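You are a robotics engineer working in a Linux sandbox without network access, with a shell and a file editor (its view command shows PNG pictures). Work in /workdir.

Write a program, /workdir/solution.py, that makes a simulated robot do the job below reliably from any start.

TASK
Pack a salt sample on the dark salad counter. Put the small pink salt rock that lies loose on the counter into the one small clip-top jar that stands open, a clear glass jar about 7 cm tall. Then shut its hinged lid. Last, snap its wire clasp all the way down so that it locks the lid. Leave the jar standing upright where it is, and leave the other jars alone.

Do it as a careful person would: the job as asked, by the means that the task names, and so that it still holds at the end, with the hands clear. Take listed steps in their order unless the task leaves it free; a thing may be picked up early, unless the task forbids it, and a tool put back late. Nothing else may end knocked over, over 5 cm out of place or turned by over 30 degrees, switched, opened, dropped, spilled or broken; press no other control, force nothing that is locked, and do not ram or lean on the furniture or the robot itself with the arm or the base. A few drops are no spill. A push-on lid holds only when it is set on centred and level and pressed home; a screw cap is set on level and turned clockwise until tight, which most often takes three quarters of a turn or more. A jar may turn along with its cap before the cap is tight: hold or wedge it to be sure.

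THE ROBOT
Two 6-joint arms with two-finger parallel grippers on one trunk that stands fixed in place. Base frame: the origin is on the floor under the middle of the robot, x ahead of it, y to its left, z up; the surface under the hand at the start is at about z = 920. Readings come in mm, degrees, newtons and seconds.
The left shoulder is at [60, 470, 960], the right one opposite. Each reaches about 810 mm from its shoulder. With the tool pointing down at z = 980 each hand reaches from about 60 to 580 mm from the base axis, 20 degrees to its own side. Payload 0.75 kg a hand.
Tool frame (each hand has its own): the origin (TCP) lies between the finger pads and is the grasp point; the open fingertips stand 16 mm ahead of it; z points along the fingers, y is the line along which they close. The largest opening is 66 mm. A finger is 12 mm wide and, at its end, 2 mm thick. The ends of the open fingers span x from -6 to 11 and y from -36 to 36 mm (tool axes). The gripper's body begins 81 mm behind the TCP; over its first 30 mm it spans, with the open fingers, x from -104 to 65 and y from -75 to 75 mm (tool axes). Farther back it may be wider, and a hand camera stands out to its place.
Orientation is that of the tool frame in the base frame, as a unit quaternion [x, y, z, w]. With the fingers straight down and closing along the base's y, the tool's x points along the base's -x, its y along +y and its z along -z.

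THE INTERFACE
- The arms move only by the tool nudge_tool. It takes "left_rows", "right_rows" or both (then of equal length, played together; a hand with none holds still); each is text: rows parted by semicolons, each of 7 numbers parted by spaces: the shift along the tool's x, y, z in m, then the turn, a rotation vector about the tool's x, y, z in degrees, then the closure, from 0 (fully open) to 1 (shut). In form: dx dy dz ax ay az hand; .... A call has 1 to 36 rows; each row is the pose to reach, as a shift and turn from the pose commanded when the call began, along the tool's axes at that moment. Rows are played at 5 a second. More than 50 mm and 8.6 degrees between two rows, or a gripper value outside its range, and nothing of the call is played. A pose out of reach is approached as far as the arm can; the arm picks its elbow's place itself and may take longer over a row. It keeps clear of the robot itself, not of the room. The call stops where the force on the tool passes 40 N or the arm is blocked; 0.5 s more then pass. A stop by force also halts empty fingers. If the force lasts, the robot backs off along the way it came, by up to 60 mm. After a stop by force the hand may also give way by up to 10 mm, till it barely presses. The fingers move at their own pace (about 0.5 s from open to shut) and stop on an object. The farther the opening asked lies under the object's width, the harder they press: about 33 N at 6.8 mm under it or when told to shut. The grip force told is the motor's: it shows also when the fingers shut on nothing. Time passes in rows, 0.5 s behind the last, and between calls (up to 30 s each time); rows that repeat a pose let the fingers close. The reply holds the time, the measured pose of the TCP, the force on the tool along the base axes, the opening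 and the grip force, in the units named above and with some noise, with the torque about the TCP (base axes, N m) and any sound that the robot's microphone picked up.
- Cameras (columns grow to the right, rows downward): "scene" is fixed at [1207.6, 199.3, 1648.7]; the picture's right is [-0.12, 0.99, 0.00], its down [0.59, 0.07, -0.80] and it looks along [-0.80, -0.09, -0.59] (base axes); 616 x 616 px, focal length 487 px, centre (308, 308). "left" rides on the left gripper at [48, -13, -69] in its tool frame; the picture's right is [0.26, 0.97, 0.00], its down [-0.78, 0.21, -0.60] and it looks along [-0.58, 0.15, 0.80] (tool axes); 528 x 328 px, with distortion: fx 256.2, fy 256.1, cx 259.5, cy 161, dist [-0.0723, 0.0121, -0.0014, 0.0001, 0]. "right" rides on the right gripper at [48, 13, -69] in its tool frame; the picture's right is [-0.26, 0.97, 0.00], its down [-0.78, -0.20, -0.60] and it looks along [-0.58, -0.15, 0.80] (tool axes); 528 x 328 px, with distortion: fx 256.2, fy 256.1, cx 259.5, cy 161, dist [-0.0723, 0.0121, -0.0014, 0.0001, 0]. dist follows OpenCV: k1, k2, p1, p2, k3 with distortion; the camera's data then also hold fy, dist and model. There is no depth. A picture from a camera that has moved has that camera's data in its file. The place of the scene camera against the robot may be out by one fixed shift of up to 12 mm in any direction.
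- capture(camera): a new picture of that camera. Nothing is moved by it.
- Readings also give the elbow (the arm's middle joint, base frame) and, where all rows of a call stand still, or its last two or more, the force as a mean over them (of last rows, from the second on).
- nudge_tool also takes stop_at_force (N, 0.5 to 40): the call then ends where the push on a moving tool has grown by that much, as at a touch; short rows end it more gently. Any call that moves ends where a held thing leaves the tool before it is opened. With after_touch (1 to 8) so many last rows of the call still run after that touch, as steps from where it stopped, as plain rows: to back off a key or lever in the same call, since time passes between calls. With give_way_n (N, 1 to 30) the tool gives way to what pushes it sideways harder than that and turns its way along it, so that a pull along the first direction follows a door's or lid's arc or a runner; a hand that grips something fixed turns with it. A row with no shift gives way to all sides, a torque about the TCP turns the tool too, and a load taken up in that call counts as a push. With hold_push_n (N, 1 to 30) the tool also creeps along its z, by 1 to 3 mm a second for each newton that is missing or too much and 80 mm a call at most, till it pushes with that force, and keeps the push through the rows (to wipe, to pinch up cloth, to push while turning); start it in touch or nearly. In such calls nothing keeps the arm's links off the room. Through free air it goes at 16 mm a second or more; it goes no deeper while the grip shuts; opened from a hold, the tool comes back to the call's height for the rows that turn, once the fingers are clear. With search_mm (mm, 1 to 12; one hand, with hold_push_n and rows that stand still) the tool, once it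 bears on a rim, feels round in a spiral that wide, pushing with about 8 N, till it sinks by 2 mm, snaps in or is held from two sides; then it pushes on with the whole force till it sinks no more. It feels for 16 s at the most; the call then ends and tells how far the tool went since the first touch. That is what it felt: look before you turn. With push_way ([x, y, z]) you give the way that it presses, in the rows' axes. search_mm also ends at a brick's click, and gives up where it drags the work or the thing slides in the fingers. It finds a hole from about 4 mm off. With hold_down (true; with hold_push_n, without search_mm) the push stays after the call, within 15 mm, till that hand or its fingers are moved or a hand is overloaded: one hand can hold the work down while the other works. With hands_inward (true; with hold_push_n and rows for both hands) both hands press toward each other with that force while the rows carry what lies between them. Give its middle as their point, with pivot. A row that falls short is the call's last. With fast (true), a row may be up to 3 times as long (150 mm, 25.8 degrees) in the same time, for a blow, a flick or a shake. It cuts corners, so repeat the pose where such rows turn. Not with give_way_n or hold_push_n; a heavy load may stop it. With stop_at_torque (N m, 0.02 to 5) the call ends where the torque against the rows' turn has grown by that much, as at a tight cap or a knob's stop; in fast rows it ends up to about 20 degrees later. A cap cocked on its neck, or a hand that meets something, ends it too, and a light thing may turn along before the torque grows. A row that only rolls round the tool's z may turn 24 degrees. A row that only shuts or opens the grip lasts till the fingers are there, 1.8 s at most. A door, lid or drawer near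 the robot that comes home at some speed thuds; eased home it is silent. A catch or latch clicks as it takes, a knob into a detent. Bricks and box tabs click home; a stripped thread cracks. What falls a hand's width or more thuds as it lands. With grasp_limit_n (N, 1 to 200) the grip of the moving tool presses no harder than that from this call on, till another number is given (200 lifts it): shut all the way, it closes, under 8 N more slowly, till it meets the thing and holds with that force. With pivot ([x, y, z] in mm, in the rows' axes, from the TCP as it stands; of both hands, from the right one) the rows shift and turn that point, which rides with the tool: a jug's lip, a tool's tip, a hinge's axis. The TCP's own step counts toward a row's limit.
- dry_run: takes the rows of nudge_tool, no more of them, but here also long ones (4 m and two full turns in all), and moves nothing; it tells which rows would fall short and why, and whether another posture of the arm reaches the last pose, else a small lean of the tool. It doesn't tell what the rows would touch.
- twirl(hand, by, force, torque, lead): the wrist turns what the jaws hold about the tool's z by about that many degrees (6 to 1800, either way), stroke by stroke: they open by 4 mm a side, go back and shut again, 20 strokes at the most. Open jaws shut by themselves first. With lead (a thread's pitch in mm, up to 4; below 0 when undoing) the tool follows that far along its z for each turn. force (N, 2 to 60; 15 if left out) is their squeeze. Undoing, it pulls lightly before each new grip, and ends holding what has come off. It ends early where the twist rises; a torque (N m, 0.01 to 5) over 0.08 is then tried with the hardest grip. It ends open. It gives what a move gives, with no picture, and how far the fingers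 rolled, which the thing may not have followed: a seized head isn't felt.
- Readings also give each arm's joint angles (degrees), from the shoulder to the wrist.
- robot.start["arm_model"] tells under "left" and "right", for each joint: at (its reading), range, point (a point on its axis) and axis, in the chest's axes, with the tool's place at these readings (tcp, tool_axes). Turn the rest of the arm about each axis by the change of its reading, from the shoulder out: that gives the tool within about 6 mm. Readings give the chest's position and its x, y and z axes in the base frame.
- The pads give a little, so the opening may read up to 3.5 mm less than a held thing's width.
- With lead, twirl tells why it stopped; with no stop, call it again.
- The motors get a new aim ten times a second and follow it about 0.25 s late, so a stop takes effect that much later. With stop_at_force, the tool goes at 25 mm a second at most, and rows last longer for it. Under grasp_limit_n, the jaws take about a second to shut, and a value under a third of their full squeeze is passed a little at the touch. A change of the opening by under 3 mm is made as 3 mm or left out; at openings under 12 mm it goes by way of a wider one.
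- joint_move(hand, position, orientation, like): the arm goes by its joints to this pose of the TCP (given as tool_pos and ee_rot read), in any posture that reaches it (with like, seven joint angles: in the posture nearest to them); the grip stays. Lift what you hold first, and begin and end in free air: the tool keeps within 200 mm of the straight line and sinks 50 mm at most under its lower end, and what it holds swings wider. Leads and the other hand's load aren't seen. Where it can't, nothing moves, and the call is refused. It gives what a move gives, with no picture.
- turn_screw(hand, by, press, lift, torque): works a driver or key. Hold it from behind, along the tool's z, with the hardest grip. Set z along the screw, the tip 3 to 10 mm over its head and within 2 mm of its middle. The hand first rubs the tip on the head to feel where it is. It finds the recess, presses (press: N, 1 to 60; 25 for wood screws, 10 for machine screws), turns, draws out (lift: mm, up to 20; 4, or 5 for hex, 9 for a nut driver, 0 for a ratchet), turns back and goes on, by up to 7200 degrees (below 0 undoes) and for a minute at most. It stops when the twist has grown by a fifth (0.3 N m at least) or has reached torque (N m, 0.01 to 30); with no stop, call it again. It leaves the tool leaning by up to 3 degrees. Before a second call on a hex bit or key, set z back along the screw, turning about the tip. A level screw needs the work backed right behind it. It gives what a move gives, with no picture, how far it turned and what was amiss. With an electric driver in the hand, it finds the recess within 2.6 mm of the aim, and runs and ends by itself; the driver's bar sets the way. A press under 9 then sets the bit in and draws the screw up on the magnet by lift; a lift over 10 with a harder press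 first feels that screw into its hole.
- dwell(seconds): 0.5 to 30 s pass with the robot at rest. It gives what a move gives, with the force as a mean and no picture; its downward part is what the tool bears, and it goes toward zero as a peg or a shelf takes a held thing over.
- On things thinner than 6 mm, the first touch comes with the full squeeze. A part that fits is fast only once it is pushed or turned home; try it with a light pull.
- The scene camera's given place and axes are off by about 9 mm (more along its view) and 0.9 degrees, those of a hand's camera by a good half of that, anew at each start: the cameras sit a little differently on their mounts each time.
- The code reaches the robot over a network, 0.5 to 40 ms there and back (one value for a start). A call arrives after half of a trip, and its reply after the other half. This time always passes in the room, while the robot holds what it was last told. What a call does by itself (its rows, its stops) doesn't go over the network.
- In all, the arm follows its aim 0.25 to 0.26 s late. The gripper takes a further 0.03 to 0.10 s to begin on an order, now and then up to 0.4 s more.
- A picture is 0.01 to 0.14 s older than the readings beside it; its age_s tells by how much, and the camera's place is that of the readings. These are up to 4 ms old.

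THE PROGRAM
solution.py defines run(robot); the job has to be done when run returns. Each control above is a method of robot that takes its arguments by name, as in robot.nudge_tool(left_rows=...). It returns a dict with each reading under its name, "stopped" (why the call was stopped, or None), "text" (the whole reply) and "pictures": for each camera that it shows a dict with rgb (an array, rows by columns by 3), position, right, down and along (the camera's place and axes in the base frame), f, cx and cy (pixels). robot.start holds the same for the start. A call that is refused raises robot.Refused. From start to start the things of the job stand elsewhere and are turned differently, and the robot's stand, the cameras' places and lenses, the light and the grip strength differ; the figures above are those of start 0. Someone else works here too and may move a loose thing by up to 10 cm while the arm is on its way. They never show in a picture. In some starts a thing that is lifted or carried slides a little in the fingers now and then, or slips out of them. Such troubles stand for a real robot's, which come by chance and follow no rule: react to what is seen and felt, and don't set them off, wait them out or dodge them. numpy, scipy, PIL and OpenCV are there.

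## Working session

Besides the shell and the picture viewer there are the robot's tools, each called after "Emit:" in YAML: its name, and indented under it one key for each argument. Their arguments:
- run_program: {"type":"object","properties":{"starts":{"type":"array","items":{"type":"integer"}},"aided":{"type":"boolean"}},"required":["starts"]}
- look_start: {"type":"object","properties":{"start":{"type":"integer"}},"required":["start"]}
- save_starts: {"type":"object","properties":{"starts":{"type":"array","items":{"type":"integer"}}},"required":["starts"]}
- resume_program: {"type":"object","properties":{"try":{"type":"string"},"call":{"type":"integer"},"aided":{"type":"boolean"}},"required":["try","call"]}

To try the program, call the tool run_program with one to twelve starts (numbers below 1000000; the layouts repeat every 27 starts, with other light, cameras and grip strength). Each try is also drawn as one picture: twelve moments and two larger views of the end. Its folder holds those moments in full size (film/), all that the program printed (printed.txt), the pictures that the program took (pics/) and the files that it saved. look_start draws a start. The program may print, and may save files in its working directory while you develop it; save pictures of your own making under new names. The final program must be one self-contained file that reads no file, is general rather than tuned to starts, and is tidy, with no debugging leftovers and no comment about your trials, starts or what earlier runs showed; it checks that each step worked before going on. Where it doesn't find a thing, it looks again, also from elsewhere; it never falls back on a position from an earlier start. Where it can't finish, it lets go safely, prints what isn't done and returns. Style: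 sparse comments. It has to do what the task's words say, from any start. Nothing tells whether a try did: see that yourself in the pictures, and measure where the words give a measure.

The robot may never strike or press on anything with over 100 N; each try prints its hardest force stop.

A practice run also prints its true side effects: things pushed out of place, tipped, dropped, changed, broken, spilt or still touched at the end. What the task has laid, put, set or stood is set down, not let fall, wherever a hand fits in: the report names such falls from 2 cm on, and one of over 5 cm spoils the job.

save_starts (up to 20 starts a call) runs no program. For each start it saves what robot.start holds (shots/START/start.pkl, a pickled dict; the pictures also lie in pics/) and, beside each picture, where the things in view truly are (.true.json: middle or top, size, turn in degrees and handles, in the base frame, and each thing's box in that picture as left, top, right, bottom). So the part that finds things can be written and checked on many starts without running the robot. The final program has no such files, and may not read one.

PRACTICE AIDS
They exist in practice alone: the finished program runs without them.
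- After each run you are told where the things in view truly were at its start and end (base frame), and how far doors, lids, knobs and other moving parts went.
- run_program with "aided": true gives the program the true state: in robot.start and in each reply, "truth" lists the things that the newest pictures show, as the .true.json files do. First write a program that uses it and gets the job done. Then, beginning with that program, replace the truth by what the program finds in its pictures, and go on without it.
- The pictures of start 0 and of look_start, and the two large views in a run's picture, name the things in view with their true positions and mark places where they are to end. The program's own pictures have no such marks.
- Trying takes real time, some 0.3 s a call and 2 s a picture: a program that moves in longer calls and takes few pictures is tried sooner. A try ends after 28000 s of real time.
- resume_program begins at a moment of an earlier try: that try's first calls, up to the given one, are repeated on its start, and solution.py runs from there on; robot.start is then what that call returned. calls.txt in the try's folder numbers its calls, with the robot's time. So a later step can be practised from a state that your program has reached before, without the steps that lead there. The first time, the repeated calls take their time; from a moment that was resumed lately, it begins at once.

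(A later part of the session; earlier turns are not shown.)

```bash
cd /workdir && cat dev/src/4_arm.py dev/src/5_cell.py; cat dev/debug.py
```

```text
STIFFNESS = np.array([100., 265., 227., 100., 75., 25.]) * 1000 * np.radians(1) ** 2
JOINT_LOW, JOINT_HIGH = np.array([-120, -70, 23, -165, 15, -165]), np.array([120, 67, 160, 165, 122, 165])
STRETCHED = 60.
JOINT_EASE = np.array([10, 5, 25, 70, 12, 20])


def box_points(low, high):
    points = grid(*[np.linspace(a, b, int((b - a) / 20) + 2) for a, b in zip(low, high)])
    return points[((points == low) | (points == high)).any(1)]


CAMERA_BRACKET = box_points([-112, -25, -155], [-35, 25, -100])
HAND_BODY = np.vstack([CAMERA_BRACKET, box_points([-35, -75, -140], [35, 75, -97]),
                       box_points([35, -30, -125], [63, 30, -88]), box_points([-38, -38, -240], [38, 38, -140])])
HELD_ROCK = np.array([d / norm(d) * (ROCK_RADIUS + 3) for d in grid(*[[-1, 0, 1]] * 3) if d.any()]) - 3 * UP


def finger_points(opening):
    """Points on the two fingers in tool axes, measured from between their tips."""
    depth = np.array([0., 4, 8, 12, 16, 20, 25, 31, 38, 46, 55, 66, 80, 97])
    inner, outer = opening / 2 + .1 * depth, opening / 2 + 2.5 + .52 * np.minimum(depth, 60)
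    back, front = -4.8 - .35 * depth, 4.7 + .19 * depth
    section = [(back, inner), (0 * depth, inner), (front, inner), (front, (inner + outer) / 2), (front, outer),
               (0 * depth, outer), (-front, outer), ((back - front) / 2, (inner + outer) / 2)]
    finger = np.vstack([np.c_[x, y, -depth] for x, y in section])
    return np.vstack([finger, finger * MIRROR])


def at(pose, points):
    return pose[0] + points @ pose[1].T


def backed(pose, distance):
    return pose[0] - pose[1][:, 2] * distance, pose[1]


def raised(pose, height):
    return pose[0] + UP * height, pose[1]


def between(start, end, spacing):
    turn = to_rotvec(start[1].T @ end[1])
    count = int(max(norm(end[0] - start[0]) / spacing, norm(turn) / 5)) + 1
    return [(start[0] + (end[0] - start[0]) * t, start[1] @ from_rotvec(turn * t))
            for t in np.arange(1, count + 1) / count]


def strain(q):
    """The cost of a posture near the joints' limits; infinite beyond them."""
    if q is None:
        return np.inf
    slack = np.minimum(q - JOINT_LOW, JOINT_HIGH - q)
    return np.inf if slack.min() < 0 else float(np.sum(np.maximum(1 - slack / JOINT_EASE, 0) ** 2 * [1, 1, 3, 1, 1, 1]))


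def lag(q, way):
    """How far friction and weight leave the joints from their aim, by the way they last turned."""
    load = np.sin(np.radians(q[1] + CRANK))
    forward = np.array([-.15, .1 + .45 * load, 0, -.15, -.15, -.2])
    backward = np.array([.15, 1.45 + 1.7 * load, .85, .15, .3, .2])
    return (forward * (1 + way) + backward * (1 - way)) / 2


class Arm(Linkage):
    """One arm, driven in true joint angles as the belief has them."""

    def __init__(self, robot, side):
        super().__init__(side)
        self.robot = robot
        self.belief = None
        self.clicked = False
        self.read(robot.start)
        self.command = self.reported
        self.opening = WIDE
        self.holding = False
        self.parked = False
        self.goal, self.way, self.bias = self.reading, np.zeros(6), np.zeros(6)
        self.pictures = [robot.start['pictures'][side]]
        view, (tip, axes) = View(self.pictures[0]), self.reported
        self.mount = self.given_mount = TIP + (view.place - tip) @ axes, axes.T @ view.axes
        self.sightings = []

    def read(self, reply):
        self.reply = reply
        self.clicked |= 'click' in reply['text']
        axes = Rotation.from_quat(reply[f'{self.side}_ee_rot']).as_matrix()
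        self.reported = reply[f'{self.side}_tool_pos'] + axes @ TIP, axes
        self.width = reply[f'{self.side}_grip_width']
        joints = np.delete(reply[f'{self.side}_joint angles'], 2) * [-self.hand, 1, 1, -self.hand, 1, -self.hand]
        exact = self.inverse(*self.reported)
        self.reading = exact if exact is not None and abs(exact - joints).max() < .4 else joints

    @property
    def offsets(self):
        return self.belief.mean[self.slots]

    @property
    def joints(self):
        return self.reading + self.offsets

    @property
    def pose(self):
        return self.forward(self.joints)

    def camera(self, q):
        tip, axes = self.forward(q)
        return tip + axes @ (self.mount[0] - TIP), axes @ self.mount[1]

    def take_over(self):
        """Rows are relative to the commanded pose, which is unknown at the start and after a stop: set it anew."""
        tip, axes = self.forward(self.reading - lag(self.reading, 0))
        try:
            self.read(self.robot.joint_move(hand=self.side, position=(tip - axes @ TIP).tolist(),
                                            orientation=Rotation.from_matrix(axes).as_quat().tolist(),
                                            like=list(self.reply[f'{self.side}_joint angles'])))
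        except self.robot.Refused as refusal:
            print(f'going on from an estimated pose: {refusal}')
        self.command = tip, axes
        self.goal, self.way, self.bias = self.reading, np.zeros(6), np.zeros(6)

    def send(self, poses, openings):
        for first in range(0, len(poses), 36):
            tip, axes = self.command
            rows = []
            for pose, opening in zip(poses[first:first + 36], openings[first:]):
                shift = (pose[0] - pose[1] @ TIP - tip + axes @ TIP) @ axes / 1000
                closure = np.clip(1 - opening / WIDE, 0, 1)
                rows.append(' '.join(f'{v:.6f}' for v in (*shift, *to_rotvec(axes.T @ pose[1]), closure)))
            self.read(self.robot.nudge_tool(**{f'{self.side}_rows': '; '.join(rows)}))
            self.command = poses[first + len(rows) - 1]
            stopped = self.reply['stopped']
            if stopped:
                self.take_over()
                raise (ForceStop if 'force' in stopped else Setback)(stopped)

    def play(self, path, opening=None, rest=1):
        """Play postures, one a row, aiming off by the joints' lag; the opening changes evenly."""
        poses, last = [], self.command
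        for q in np.asarray(path) - self.offsets:
            turn = q - self.goal
            self.way = self.way + (np.sign(turn) - self.way) * np.minimum(abs(turn) / .2, 1)
            self.goal = q
            pose = self.forward(q - lag(q, self.way) - self.bias)
            step = pose[0] - last[0] - (pose[1] - last[1]) @ TIP
            short = norm(step) < 49 and norm(to_rotvec(last[1].T @ pose[1])) < 8.5
            poses += [pose] if short else between(last, pose, 40)
            last = pose
        opening = self.opening if opening is None else opening
        openings = list(np.linspace(self.opening, opening, len(poses) + 1)[1:])
        self.opening = opening
        self.send(poses + [last] * rest, openings + [opening] * rest)

    def follow(self, path, opening=None, rest=1):
        """Play a path. Near full stretch friction alone can trip the force limit; then go on more slowly."""
        for tries_left in (2, 1, 0):
            try:
                return self.play(path, opening, rest)
            except ForceStop:
                if not tries_left or self.reading[2] > STRETCHED:
                    raise
                nearest = np.argmin([norm(self.forward(q)[0] - self.pose[0]) + norm(q - self.joints) for q in path])
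                ahead = np.repeat(np.vstack([self.joints, path[nearest:]]), 2, 0)
                path = (ahead[1:-1] + ahead[2:]) / 2

    def solve(self, poses):
        path = [self.inverse(*pose) for pose in poses]
        if any(q is None for q in path):
            raise Setback('a pose is out of reach')
        return path

    def glide(self, pose, spacing=10., opening=None):
        self.follow(self.solve(between(self.forward(self.goal + self.offsets), pose, spacing)), opening)

    def settle(self, pose, tolerance=1.3):
        """Glide to a pose in two stages, taking out the first one's error, then aim the wrist at it."""
        halfway = between(self.forward(self.goal + self.offsets), pose, 1.)
        self.glide(halfway[len(halfway) // 2], 7.)
        self.bias = self.bias + .7 * (self.reading - self.goal)
        self.glide(pose, 6.)
        for _ in range(2):
            tip, slope = jacobian(lambda q: self.forward(q)[0], self.joints)
            ease = np.array([.3, 0, 0, 1, 1, 0])
            slope = slope * ease
            step = slope.T @ np.linalg.solve(slope @ slope.T + np.eye(3), pose[0] - tip)
            if not tolerance < norm(slope @ step) < 8:
                return
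            self.bias = self.bias - step * ease
            self.way = np.where(abs(step * ease) > .1, np.sign(step), self.way)
            self.follow([self.goal + self.offsets])

    def grip(self, opening, rest=2, rows=1):
        """Move the fingers while the joints are held well within their friction."""
        self.way = np.clip(self.way, -.4, .4)
        self.follow([self.goal + self.offsets] * rows, min(opening, WIDE), rest)

    def yielding(self, pose, point, force):
        """The posture to aim at so that this point of the hand presses with a force while the pose holds."""
        q = self.solve([pose])[0]
        local = (point - pose[0]) @ pose[1]
        return q + force @ jacobian(lambda v: at(self.forward(v), local), q)[1] / STIFFNESS

    def unhidden(self):
        """The pixels of the hand camera that the fingers and their load leave free."""
        view = View(self.pictures[0], self.mount[0] - TIP, self.mount[1])
        fingers = finger_points(self.width if self.holding else WIDE).reshape(2, -1, 3)
        for body in [f[f[:, 2] > -70] for f in fingers] + [HELD_ROCK] * self.holding:
            cv2.fillConvexPoly(view.clear, cv2.convexHull(view.project(body).astype(np.int32)), 0)
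        return cv2.erode(view.clear, np.ones((7, 7), np.uint8))

    def view(self):
        picture = self.robot.capture(camera=self.side)['pictures'][self.side]
        if len(self.pictures) < 3 and self.width > WIDE - .6:
            self.pictures.append(picture)
            self.mount = locate_camera(self.pictures, *self.given_mount)
        view = View(picture, *self.camera(self.joints))
        view.clear = self.unhidden()
        return view


def box_distance(points, half):
    beyond = abs(points) - half
    return norm(np.maximum(beyond, 0)) + np.minimum(beyond.max(-1), 0)


def radial(points):
    return np.stack([norm(points[..., :2]), points[..., 2]], -1)


def wall_distance(points):
    half = np.array([JAR_RADIUS - MOUTH_RADIUS, JAR_HEIGHT]) / 2
    return box_distance(radial(points) - [MOUTH_RADIUS, 0] - half, half)


def lid_distance(points, angle):
    return box_distance(radial((points - LID_PIVOT) @ ry(-angle) - [36, 0, 3.5]), [LID_RADIUS, 4.5])


def clasp_distance(points, angle):
    half = np.array([4, CLASP_WIDTH / 2, CLASP_LENGTH / 2])
    return box_distance((points - CLASP_PIVOT) @ ry(angle) - [3, 0, half[2]], half)


class Cell:
    """Both arms and what is known of the counter: moving about safely and looking."""

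    def __init__(self, robot):
        self.robot = robot
        self.arms = [Arm(robot, 'left'), Arm(robot, 'right')]
        self.belief = Belief(self.arms)
        for arm in self.arms:
            arm.belief = self.belief
        self.arm = None
        self.lid, self.clasp = LID_OPEN, CLASP_OPEN
        self.fit = None
        self.free_spots = {}
        self.views = deque(maxlen=10)

    def from_jar(self, pose):
        axes = rz(self.belief.yaw)
        return self.belief.foot + axes @ pose[0], axes @ pose[1]

    def room(self, points):
        """The least distance of these points from the counter and the jar."""
        local = (points - self.belief.foot) @ rz(self.belief.yaw)
        return min(local[:, 2].min(), wall_distance(local).min(), lid_distance(local, self.lid).min(),
                   clasp_distance(local, self.clasp).min())

    def exposure(self, pose):
        """How far the hand reaches, low down, beyond the free counter around the jar and the rock."""
        points = at(pose, np.vstack([HAND_BODY[::5], np.zeros(3)])) - self.belief.foot * UP
        spots = [spot[:2] for spot in self.free_spots.values()]
        away = norm(points[:, None, :2] - np.linspace(spots[0], spots[-1], 6)).min(1) if spots else np.inf
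        return max(np.minimum(away - 200, 250 - points[:, 2]).max(), 0)

    def body_fits(self, arm, q, margin=6.):
        pose = arm.forward(q)
        elbow, wrist, _ = arm.chain(q)
        links = np.vstack([np.linspace(elbow, wrist, 16)[:-2], np.linspace(arm.shoulder, elbow, 12)])
        body = at(pose, HAND_BODY)
        return (self.room(body) > margin and norm(body[:len(CAMERA_BRACKET), None] - links).min() > 36
                and norm(body - arm.shoulder).min() > 120)

    def hand_room(self, arm, pose):
        return self.room(at(pose, np.vstack([finger_points(arm.width), finger_points(arm.opening), HELD_ROCK])))

    def effort(self, arm, poses):
        """The cost of going through these poses with this arm; infinite where it cannot."""
        path = []
        for pose in poses:
            path.append(arm.inverse(*pose))
            if strain(path[-1]) == np.inf:
                return np.inf
        if len(path) > 1 and abs(np.diff(path, axis=0)).max() > 70:
            return np.inf
        return max(map(strain, path)) + abs(path[0] - arm.joints).max() / 150

    def choose(self, options):
        """The cheapest of the options (cost, arm, poses, finish) that fits, as (cost, arm, plan).

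        finish() does the slow part of planning; it gives a further cost and the plan, or None.
        """
        ranked = [(cost + self.effort(arm, poses), arm, poses, finish) for cost, arm, poses, finish in options]
        best = np.inf, None, None
        for cost, arm, poses, finish in sorted(ranked, key=lambda option: option[0]):
            if cost >= best[0]:
                break
            cost += max(map(self.exposure, poses)) / 25
            if cost < best[0] and all(self.body_fits(arm, q) for q in arm.solve(poses)):
                extra, plan = finish() or (np.inf, None)
                if cost + extra < best[0]:
                    best = cost + extra, arm, plan
        return best

    def travel(self, arm, pose):
        """Go to a pose through free air, over the top where the direct way is too tight."""
        start, goal = arm.goal + arm.offsets, arm.solve([pose])[0]
        ends = [arm.forward(start), pose]
        margin = min(20, *[self.hand_room(arm, end) - 2 for end in ends])
        allowed = max(map(self.exposure, ends)) + 10
        best = np.inf, None
        for first, second in sorted(product((0, 6, 13, 22, 35), repeat=2), key=sum):
            corners = [start, start - [0, first, 0, 0, 0, 0], goal - [0, second, 0, 0, 0, 0], goal]
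            path = np.vstack([np.linspace(a, b, int((abs(b - a) * [2, 2, 2, 1, 1, 1]).max() / 3) + 2)
                              for a, b in zip(corners, corners[1:])])
            poses = [arm.forward(q) for q in path]
            risk = (max(margin - min(self.hand_room(arm, p) for p in poses), 0) * 10
< truncated lines 327-328 >
... if risk < best[0]:
                risk += 20 * sum(not self.body_fits(arm, q, 4.) for q in path)
            if risk < best[0]:
                best = risk, path
            if risk == 0:
                break
        arm.bias = np.zeros(6)
        arm.follow(self.paced(arm, best[1]), rest=2)

    @staticmethod
    def paced(arm, path):
        """A path resampled into rows, with a gentle start and stop."""
        poses = [arm.forward(q) for q in path]
        steps = [max(norm(b[0] - a[0]) / (25 if arm.holding else 36), norm(to_rotvec(a[1].T @ b[1])) / 7.5)
                 for a, b in zip(poses, poses[1:])]
        along = np.r_[0, np.cumsum(np.maximum(steps, abs(np.diff(path, axis=0)).max(1) / 10) + 1e-6)]
        speeds = np.convolve(np.ones(int(along[-1]) + 1), np.ones(3))
        times = np.cumsum(speeds) / speeds.sum() * along[-1]
        return np.stack([np.interp(times, along, joint) for joint in path.T], 1)

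    def park(self, arm):
        if not arm.parked:
            self.travel(arm, (arm.shoulder + [215, -40 * arm.hand, 250], pointing(-10 * arm.hand, 12)))
            arm.parked = True

    def use(self, arm):
        for other in self.arms:
            if other is not arm:
                self.park(other)
        if arm.parked:
            arm.take_over()
        self.arm, arm.parked = arm, False

    def back_off(self):
        """Get the working hand out into free air after a setback."""
        arm = self.arm
        if arm is None or arm.parked:
            return
        try:
            if arm.holding and not self.still_holding(arm):
                arm.holding = False
            if not arm.holding:
                arm.grip(arm.width + 10)
            if self.hand_room(arm, arm.pose) < 15:
                out = [arm.inverse(*pose) for pose in between(arm.pose, raised(backed(arm.pose, 35), 15), 10)]
                arm.follow([q for q in out if q is not None] or [arm.joints - [0, 5, 0, 0, 0, 0]])
            if not arm.holding:
                arm.grip(WIDE)
        except Setback as setback:
            print(f'while backing off: {setback}')
        arm.take_over()

    @staticmethod
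    def still_holding(arm):
        arm.grip(0, rest=1)
        return 17 < arm.width < 38

    def look(self, arm, points, earlier=(), wish=lambda sight: 0):
        """Take a view of the points, from elsewhere than the earlier camera poses."""
        self.use(arm)
        if not arm.holding and arm.opening < WIDE:
            arm.grip(WIDE, rest=1)
        target = (points.min(0) + points.max(0)) / 2
        outward = heading(target - arm.shoulder)
        probe = View(arm.pictures[0])
        probe.clear = arm.unhidden()
        spots = [(0, -.38), (.45, -.35), (-.45, -.35)] if arm.holding else [(0, -.2)]
        turns = [pointing(outward + side, lean, side + roll) for roll in range(-180, 180, 30)
                 for lean, side in [(0, 0), *product((15, 30, 45, 58), (-90, -45, 0, 45, 90))]]

        def finish(pose):
            if self.hand_room(arm, pose) > 25:
                probe.place, probe.axes = at(pose, arm.mount[0] - TIP), pose[1] @ arm.mount[1]
                return 6 * (1 - probe.sees(points).mean()), pose

        options = []
        for axes, spot in product(turns, spots):
            sight = axes @ arm.mount[1] @ [*spot, 1] / norm([*spot, 1])
            slope = np.degrees(np.arcsin(-sight[2]))
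            likeness = sum(max(1 - norm(to_rotvec(old.T @ axes @ arm.mount[1])) / 70, 0)
                           + .5 * max(1 - norm(old[:, 2] - axes @ arm.mount[1][:, 2]) / .6, 0) for old in earlier)
            for distance in (190, 230, 280, 350, 440) if slope > 25 else ():
                pose = target - sight * distance - axes @ (arm.mount[0] - TIP), axes
                cost = (distance - 190) / 60 + ((slope - 58) / 20) ** 2 + 4 * likeness + wish(sight)
                options.append((cost, arm, [pose], partial(finish, pose)))
        _, _, pose = self.choose(options)
        if pose is None:
            return None
        self.travel(arm, pose)
        return self.remember(arm.view())

    def scene_view(self):
        return self.remember(View(self.robot.capture(camera='scene')['pictures']['scene']))

    def remember(self, view):
        self.views.append(copy(view))
        return view

    def survey(self):
        """Views of the whole counter: from the scene camera, then from both hands held high."""
        yield self.scene_view()
        for arm in self.arms:
            self.park(arm)
        yield self.scene_view()
        for arm, inward in product(self.arms, (-20, 20, 55)):
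            self.use(arm)
            azimuth = -inward * arm.hand
            self.travel(arm, (arm.shoulder + rz(azimuth) @ [330, 0, 255], pointing(azimuth, 5)))
            yield arm.view()

    def sight_jar(self, arm, view):
        """Update the jar's place, lid and clasp from a hand's view; False where it does not show there."""
        belief = self.belief
        doubt = belief.spread_of(belief.JAR[:2]).max() if len(arm.sightings) < 2 else 0
        ray = belief.foot + JAR_MIDDLE - view.place
        for reach, swing in ((min(30 + 2 * doubt, 80), 32), (135, 180)):
            span = np.arange(-reach, reach + 1, 3)
            feet = belief.foot + grid(span, span, [0] if arm.sightings else [-16, -8, 0, 8, 16]) @ [[1, 0, 0], [0, 1, 0], ray / ray[2]]
            fit = fit_jar(view, feet, belief.yaw + np.arange(-swing, swing, 4), self.lid, self.clasp, len(arm.sightings) > 1)
            if not (fit and fit.is_sure()):
                continue
            if not belief.see_jar(arm, fit, 5):
                before = belief.mean.copy(), belief.cov.copy()
                belief.expect_jar(fit.pose, fit.pose[5], 30)
                if not belief.see_jar(arm, fit, 5):
                    belief.mean, belief.cov = before
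                    continue
            self.fit, self.lid, self.clasp = fit, fit.lid, fit.clasp
            self.free_spots['jar'] = belief.foot
            arm.sightings.append(view.axes)
            return True
        return False

    def confirm_jar(self, arm):
        """Whether the part of the jar that shows from here is where it is believed to be."""
        belief = self.belief
        fit = JarFit(arm.view(), belief.mean[belief.JAR], self.lid, self.clasp, [10, 10, 4, 1, 1, 10, 2], (6, 3, 2))
        belief.loosen_jar(1.5)
        self.probe = fit  #DBG
        return fit.score > .42 and fit.share > .25 and belief.see_jar(arm, fit, 4)

    def look_at_jar(self, arm, wish=lambda sight: 0, earlier=()):
        """Look until this arm has seen the jar from enough sides to work on it precisely."""
        failed = []
        while len(failed) < 3:
            points = at(self.from_jar((np.zeros(3), np.eye(3))), jar_outline(self.lid, self.clasp)[0][::3, 0])
            view = self.look(arm, points, [*earlier, *failed] + arm.sightings * (len(arm.sightings) < 3), wish)
            if view is None:
                return False
            if not self.sight_jar(arm, view):
                failed.append(view.axes)
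            elif len(arm.sightings) >= 3:
                return True
        return False

    def nearest_arm(self, place):
        return min(self.arms, key=lambda arm: norm(place[:2] - arm.shoulder[:2]))

    def find_jar(self):
        feet = grid(np.arange(200, 850, 3), np.arange(-800, 800, 3), [self.belief.foot[2]])
        if self.fit:
            feet = feet[norm(feet - self.fit.guess[:3]) < 180]
        for view in self.survey():
            guesses = jar_candidates(view, feet, np.arange(0, 360, 8), self.lid, self.clasp, 8)
            fits = [JarFit(view, guess, self.lid, self.clasp, [20, 20, 5, 1, 1, 20, 1], (3, 2)) for guess in guesses]
            best = max(filter(JarFit.is_sure, fits), key=lambda fit: fit.merit, default=None)
            if best:
                self.belief.expect_jar(best.pose, best.pose[5], 25)
                self.free_spots['jar'] = self.belief.foot
                if self.look_at_jar(self.nearest_arm(best.pose)):
                    return
        raise Failure('the jar was not found')

    def check_jar(self, arm, wish=lambda sight: 0, earlier=()):
        self.belief.loosen_jar(6)
        if not self.look_at_jar(arm, wish, earlier):
            self.find_jar()
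            raise Setback('the jar was not where it had stood')

    def ready(self, arm, wish=lambda sight: 0):
        """Whether this arm can go to work at once; if not, it looks at the jar first."""
        if arm is self.arm and len(arm.sightings) >= 3:
            return True
        self.check_jar(arm, wish)
        return False

    def sight_rock(self, arm, view):
        belief = self.belief
        for merit, place in find_rocks(view, belief.foot[2]):
            if merit > ROCK_MERIT and norm(place - belief.rock) < 170:
                if not belief.see_rock(arm, view, place, 3.5):
                    belief.expect_rock(place, 30)
                    belief.see_rock(arm, view, place, np.inf)
                self.free_spots['rock'] = belief.rock
                return True
        return False

    def look_at_rock(self, arm):
        failed = []
        while len(failed) < 2:
            view = self.look(arm, self.belief.rock + 2 * HELD_ROCK, failed)
            if view is None:
                return False
            if self.sight_rock(arm, view):
                return True
            failed.append(view.axes)
        return False

    def find_rock(self):
        tried = []
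        for view in self.survey():
            rocks = [(merit - max(norm(place - self.belief.foot) - 350, 0) / 500, place)
                     for merit, place in find_rocks(view, self.belief.foot[2])]
            for merit, place in sorted(rocks, key=lambda rock: -rock[0])[:2]:
                if merit > ROCK_MERIT and sum(norm(place - old) < 40 for old in tried) < 2:
                    tried.append(place)
                    self.belief.expect_rock(place, 30)
                    self.free_spots['rock'] = place
                    if self.look_at_rock(self.nearest_arm(place)):
                        return True
                    del self.free_spots['rock']
        return False




# ---- debug harness (dev only)
import pickle, sys, time
np.set_printoptions(precision=1, suppress=True, linewidth=220)
CHEAT = False
class Spy:
    def __init__(s, robot):
        s.r, s.start, s.Refused, s.T, s.t = robot, robot.start, robot.Refused, {}, 0
        s.out = open('trace.txt', 'w'); s.views = []; s.rows = []; s.note(robot.start)
    def note(s, r):
        t = r.get('truth'); t = t.get('things', t) if isinstance(t, dict) else t
        s.fresh = [x['name'] for x in t or []]
        s.T.update({x['name']: x for x in t or []}); s.t = r.get('t', s.t)
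    def say(s, *a): print('%5.1f' % s.t, *a, file=s.out, flush=True)
    def state(s):
        j = s.T.get('clip-top jar')
        if not j: return ''
        k = s.T.get('small pink salt rock', {})
        return '| jar%s %d %d %d y%d t%d lid %.0f cl %.1f rock%s %s' % ('' if 'clip-top jar' in s.fresh else '?', *j['centre'], wrap(j['yaw'] - 90), j['tilt'], s.T['clip-top jar lid']['now'], s.T.get('clip-top jar clasp', {}).get('now', -1), '' if 'small pink salt rock' in s.fresh else '?', ' '.join('%d' % v for v in k.get('centre', [])))
    def __getattr__(s, name):
        def call(**k):
            r = getattr(s.r, name)(**k); s.note(r); return r
        return call
def who():
    f = sys._getframe(2); o = []
    while f:
        if f.f_code.co_name not in ('send', 'follow', 'play', 'run', '<module>', 'persist', 'work', '<lambda>') and 'solution' in f.f_code.co_filename: o.append(f.f_code.co_name)
        f = f.f_back
    return '/'.join(o[:2][::-1])
def patch(cls, name):
    def deco(fn):
        old = getattr(cls, name); setattr(cls, name, lambda *a, **k: fn(old, *a, **k))
    return deco
@patch(Arm, 'send')
def send(old, a, poses, openings):
    try: old(a, poses, openings)
    finally:
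        r = a.reply; F = np.array(r[a.side + '_ft_force'])
        a.robot.rows.append((a.side, a.reading, a.inverse(*a.command), a.way, F, r[a.side + '_ft_torque'], who(), a.joints, a.width))
        a.robot.say(a.side[0], who(), len(poses), 'err', (a.reported[0] - a.forward(a.goal)[0]).round(), 'tip', ((a.pose[0] - a.belief.foot) @ rz(a.belief.yaw)).round(), 'lean %.0f' % lean_of(a.pose[1]), 'F', F.round(), 'w', a.width, 'g', r[a.side + '_gripper_force'], a.robot.state(), *[l for l in r['text'].split('\n') if 'heard' in l], 'STOP ' + r['stopped'][8:60] if r['stopped'] else '')
def keep(job, arm, view, kind):
    pic = dict(arm.pictures[0]); pic['rgb'] = view.rgb.astype(np.uint8)
    job.robot.views.append(dict(kind=kind, pic=pic, place=view.place, axes=view.axes, clear=view.clear, foot=job.belief.foot, yaw=job.belief.yaw, rock=job.belief.rock, lid=job.lid, clasp=job.clasp, n=len(arm.sightings), T=dict(job.robot.T), t=job.robot.t, holding=arm.holding, side=arm.side))
@patch(Cell, 'sight_jar')
def sj(old, job, arm, view):
    keep(job, arm, view, 'jar'); b = job.belief; T = job.robot.T
    now = np.r_[T['clip-top jar']['centre'], T['clip-top jar']['yaw']] if T else None
    if CHEAT and T and T['clip-top jar lid']['now'] < 10:
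        b.mean[b.JAR] += wrap(now - job.was); job.was = now; job.lid = 0; job.clasp = T['clip-top jar clasp']['now']
        if len(arm.sightings) >= 3: job.robot.say('CHEAT', job.robot.state()); return True
    job.was = now
    ok = old(job, arm, view)
    job.robot.views[-1].update(ok=ok, foot2=b.foot, yaw2=b.yaw, cam2=arm.camera(arm.joints))
    job.robot.say('SEE jar', ok, *(['%.2f' % job.fit.score, b.last[0], '%.1f' % b.last[1], b.foot, 'yaw %.1f lid %.0f cl %.1f' % (wrap(b.yaw), job.lid, job.clasp)] if ok else []), job.robot.state()); return ok
@patch(Cell, 'confirm_jar')
def cj(old, job, arm):
    ok = old(job, arm); keep(job, arm, job.probe.view, 'confirm'); b = job.belief
    job.robot.say('SEE confirm', ok, '%.2f share %.2f' % (job.probe.score, job.probe.share), b.last[0], '%.1f' % b.last[1]); return ok
@patch(Cell, 'sight_rock')
def sr(old, job, arm, view):
    keep(job, arm, view, 'rock'); ok = old(job, arm, view); b = job.belief
    job.robot.say('SEE rock', ok, ['%.2f' % m for m, p in find_rocks(view, b.foot[2])], b.last[0], b.rock, 'h %.1f' % b.mean[18], job.robot.state()); return ok
@patch(Cell, 'choose')
def ch(old, job, options):
    t = time.process_time(); r = old(job, options)
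    if 'look' not in who() and 'choose_rock' not in who() and 'hand_on' not in who(): job.robot.say('PLAN', who(), '%.1f' % r[0], r[1] and r[1].side, '%.1fs' % (time.process_time() - t))
    return r
plain_run = run
def run(robot):
    spy = Spy(robot)
    try: plain_run(spy)
    finally: pickle.dump((spy.views, spy.rows, spy.T), open('log.pkl', 'wb'))
@patch(Arm, 'take_over')
def to(old, a):
    old(a)
    if a.reply['stopped']: a.robot.say('TAKEOVER STOP', a.reply['stopped'])
```

```bash
cd /workdir && cat dev/t_plan.py && python dev/t_plan.py 38 22 26 12 39 23 2777 2>&1 | cut -c1-260
```

```text
import glob,pickle,json,time,sys
for f in sorted(glob.glob('/workdir/dev/src/*.py')):exec(open(f).read())
class R:
    class Refused(Exception):pass
for s in map(int,sys.argv[1:]) if sys.argv[1:] else list(range(27))+[35,38,39,41,47]:
    R.start=pickle.load(open(f'/workdir/shots/{s}/start.pkl','rb'));T={t['name']:t for t in json.load(open(f'/workdir/shots/{s}/pics/000_scene.true.json'))['things']}
    J=Job(R);B=J.belief;j=T['clip-top jar'];B.expect_jar(j['centre'],j['yaw']-90,1);B.mean[14]=j['foot_top_z'][0];B.expect_rock(T['small pink salt rock']['centre'],1);J.free_spots=dict(jar=B.foot,rock=B.rock);t=time.time();o=''
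    a=J.arm=J.choose_rock_arm();g=J.plan_grasp(a,B.rock);r=J.plan_release(a,26)
    o+='%s grasp %.1f l%.0f rel %s'%(a.side[0],g[0],lean_of(g[2][1]),'%.1f l%.0f z%.0f'%(r[0],lean_of(r[2][1]),r[2][0][2]) if r[1] else 'RELAY');t1=time.time()
    del J.free_spots['rock'];c,a,p=J.plan_lid();o+=' | lid %s %.1f l%.0f'%(a.side[0],c,lean_of(p[0][1])) if a else ' | NO LID';J.arm=a;J.lid=0;J.first_yaw=B.yaw;t2=time.time()
    try:
        while 1:
            m,a,p=J.choose_clasp_move();J.arm=a
            if m==J.stroke:J.clasp-=p[1];o+=' | %s%.0f>%.0f'%(a.side[0],min(q[2] for q in a.solve(p[0])),J.clasp)
            elif m==J.draw_up:J.clasp=30;o+=' | DRAW %s l%.0f b%.0f'%(a.side[0],lean_of(p[2][0][1]),min(q[2] for q in a.solve(p[2])))
            else:o+=' | sq %s x%.0f l%.0f'%(a.side[0],p[0][0],lean_of(p[2]));break
    except Setback as f:o+=' NO_CLASP'
    print(s,o,'(%.0f %.0f %.0fs)'%(t1-t,t2-t1,time.time()-t2),flush=True)
38 l grasp 1.5 l16 rel 10.2 l28 z65 | lid r 3.0 l20 | r30>83 | r39>72 | r37>60 | r33>49 | r29>38 | sq r x12 l46 (3 1 1s)
22 l grasp 1.4 l16 rel RELAY | lid r 5.7 l35 | r30>60 | r29>43 | sq r x12 l26 (2 1 1s)
26 l grasp 0.2 l0 rel 0.3 l0 z57 | lid l 0.4 l10 | l33>77 | l54>60 | l54>43 | l44>26 | sq r x9 l51 (1 1 1s)
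12 l grasp 4.9 l48 rel RELAY | lid r 2.8 l20 | r38>72 | r38>49 | r50>38 | sq r x12 l27 (0 1 1s)
39 l grasp 5.3 l52 rel RELAY | lid r 3.7 l28 | DRAW r l67 b56 | sq r x2 l29 (2 1 0s)
23 r grasp 3.2 l36 rel 2.1 l8 z59 | lid r 0.8 l20 | DRAW l l63 b54 | sq l x9 l37 (1 1 0s)
2777 r grasp 3.8 l48 rel 2.2 l8 z59 | lid r 0.8 l20 | DRAW l l69 b49 | sq l x12 l52 (1 1 0s)
```

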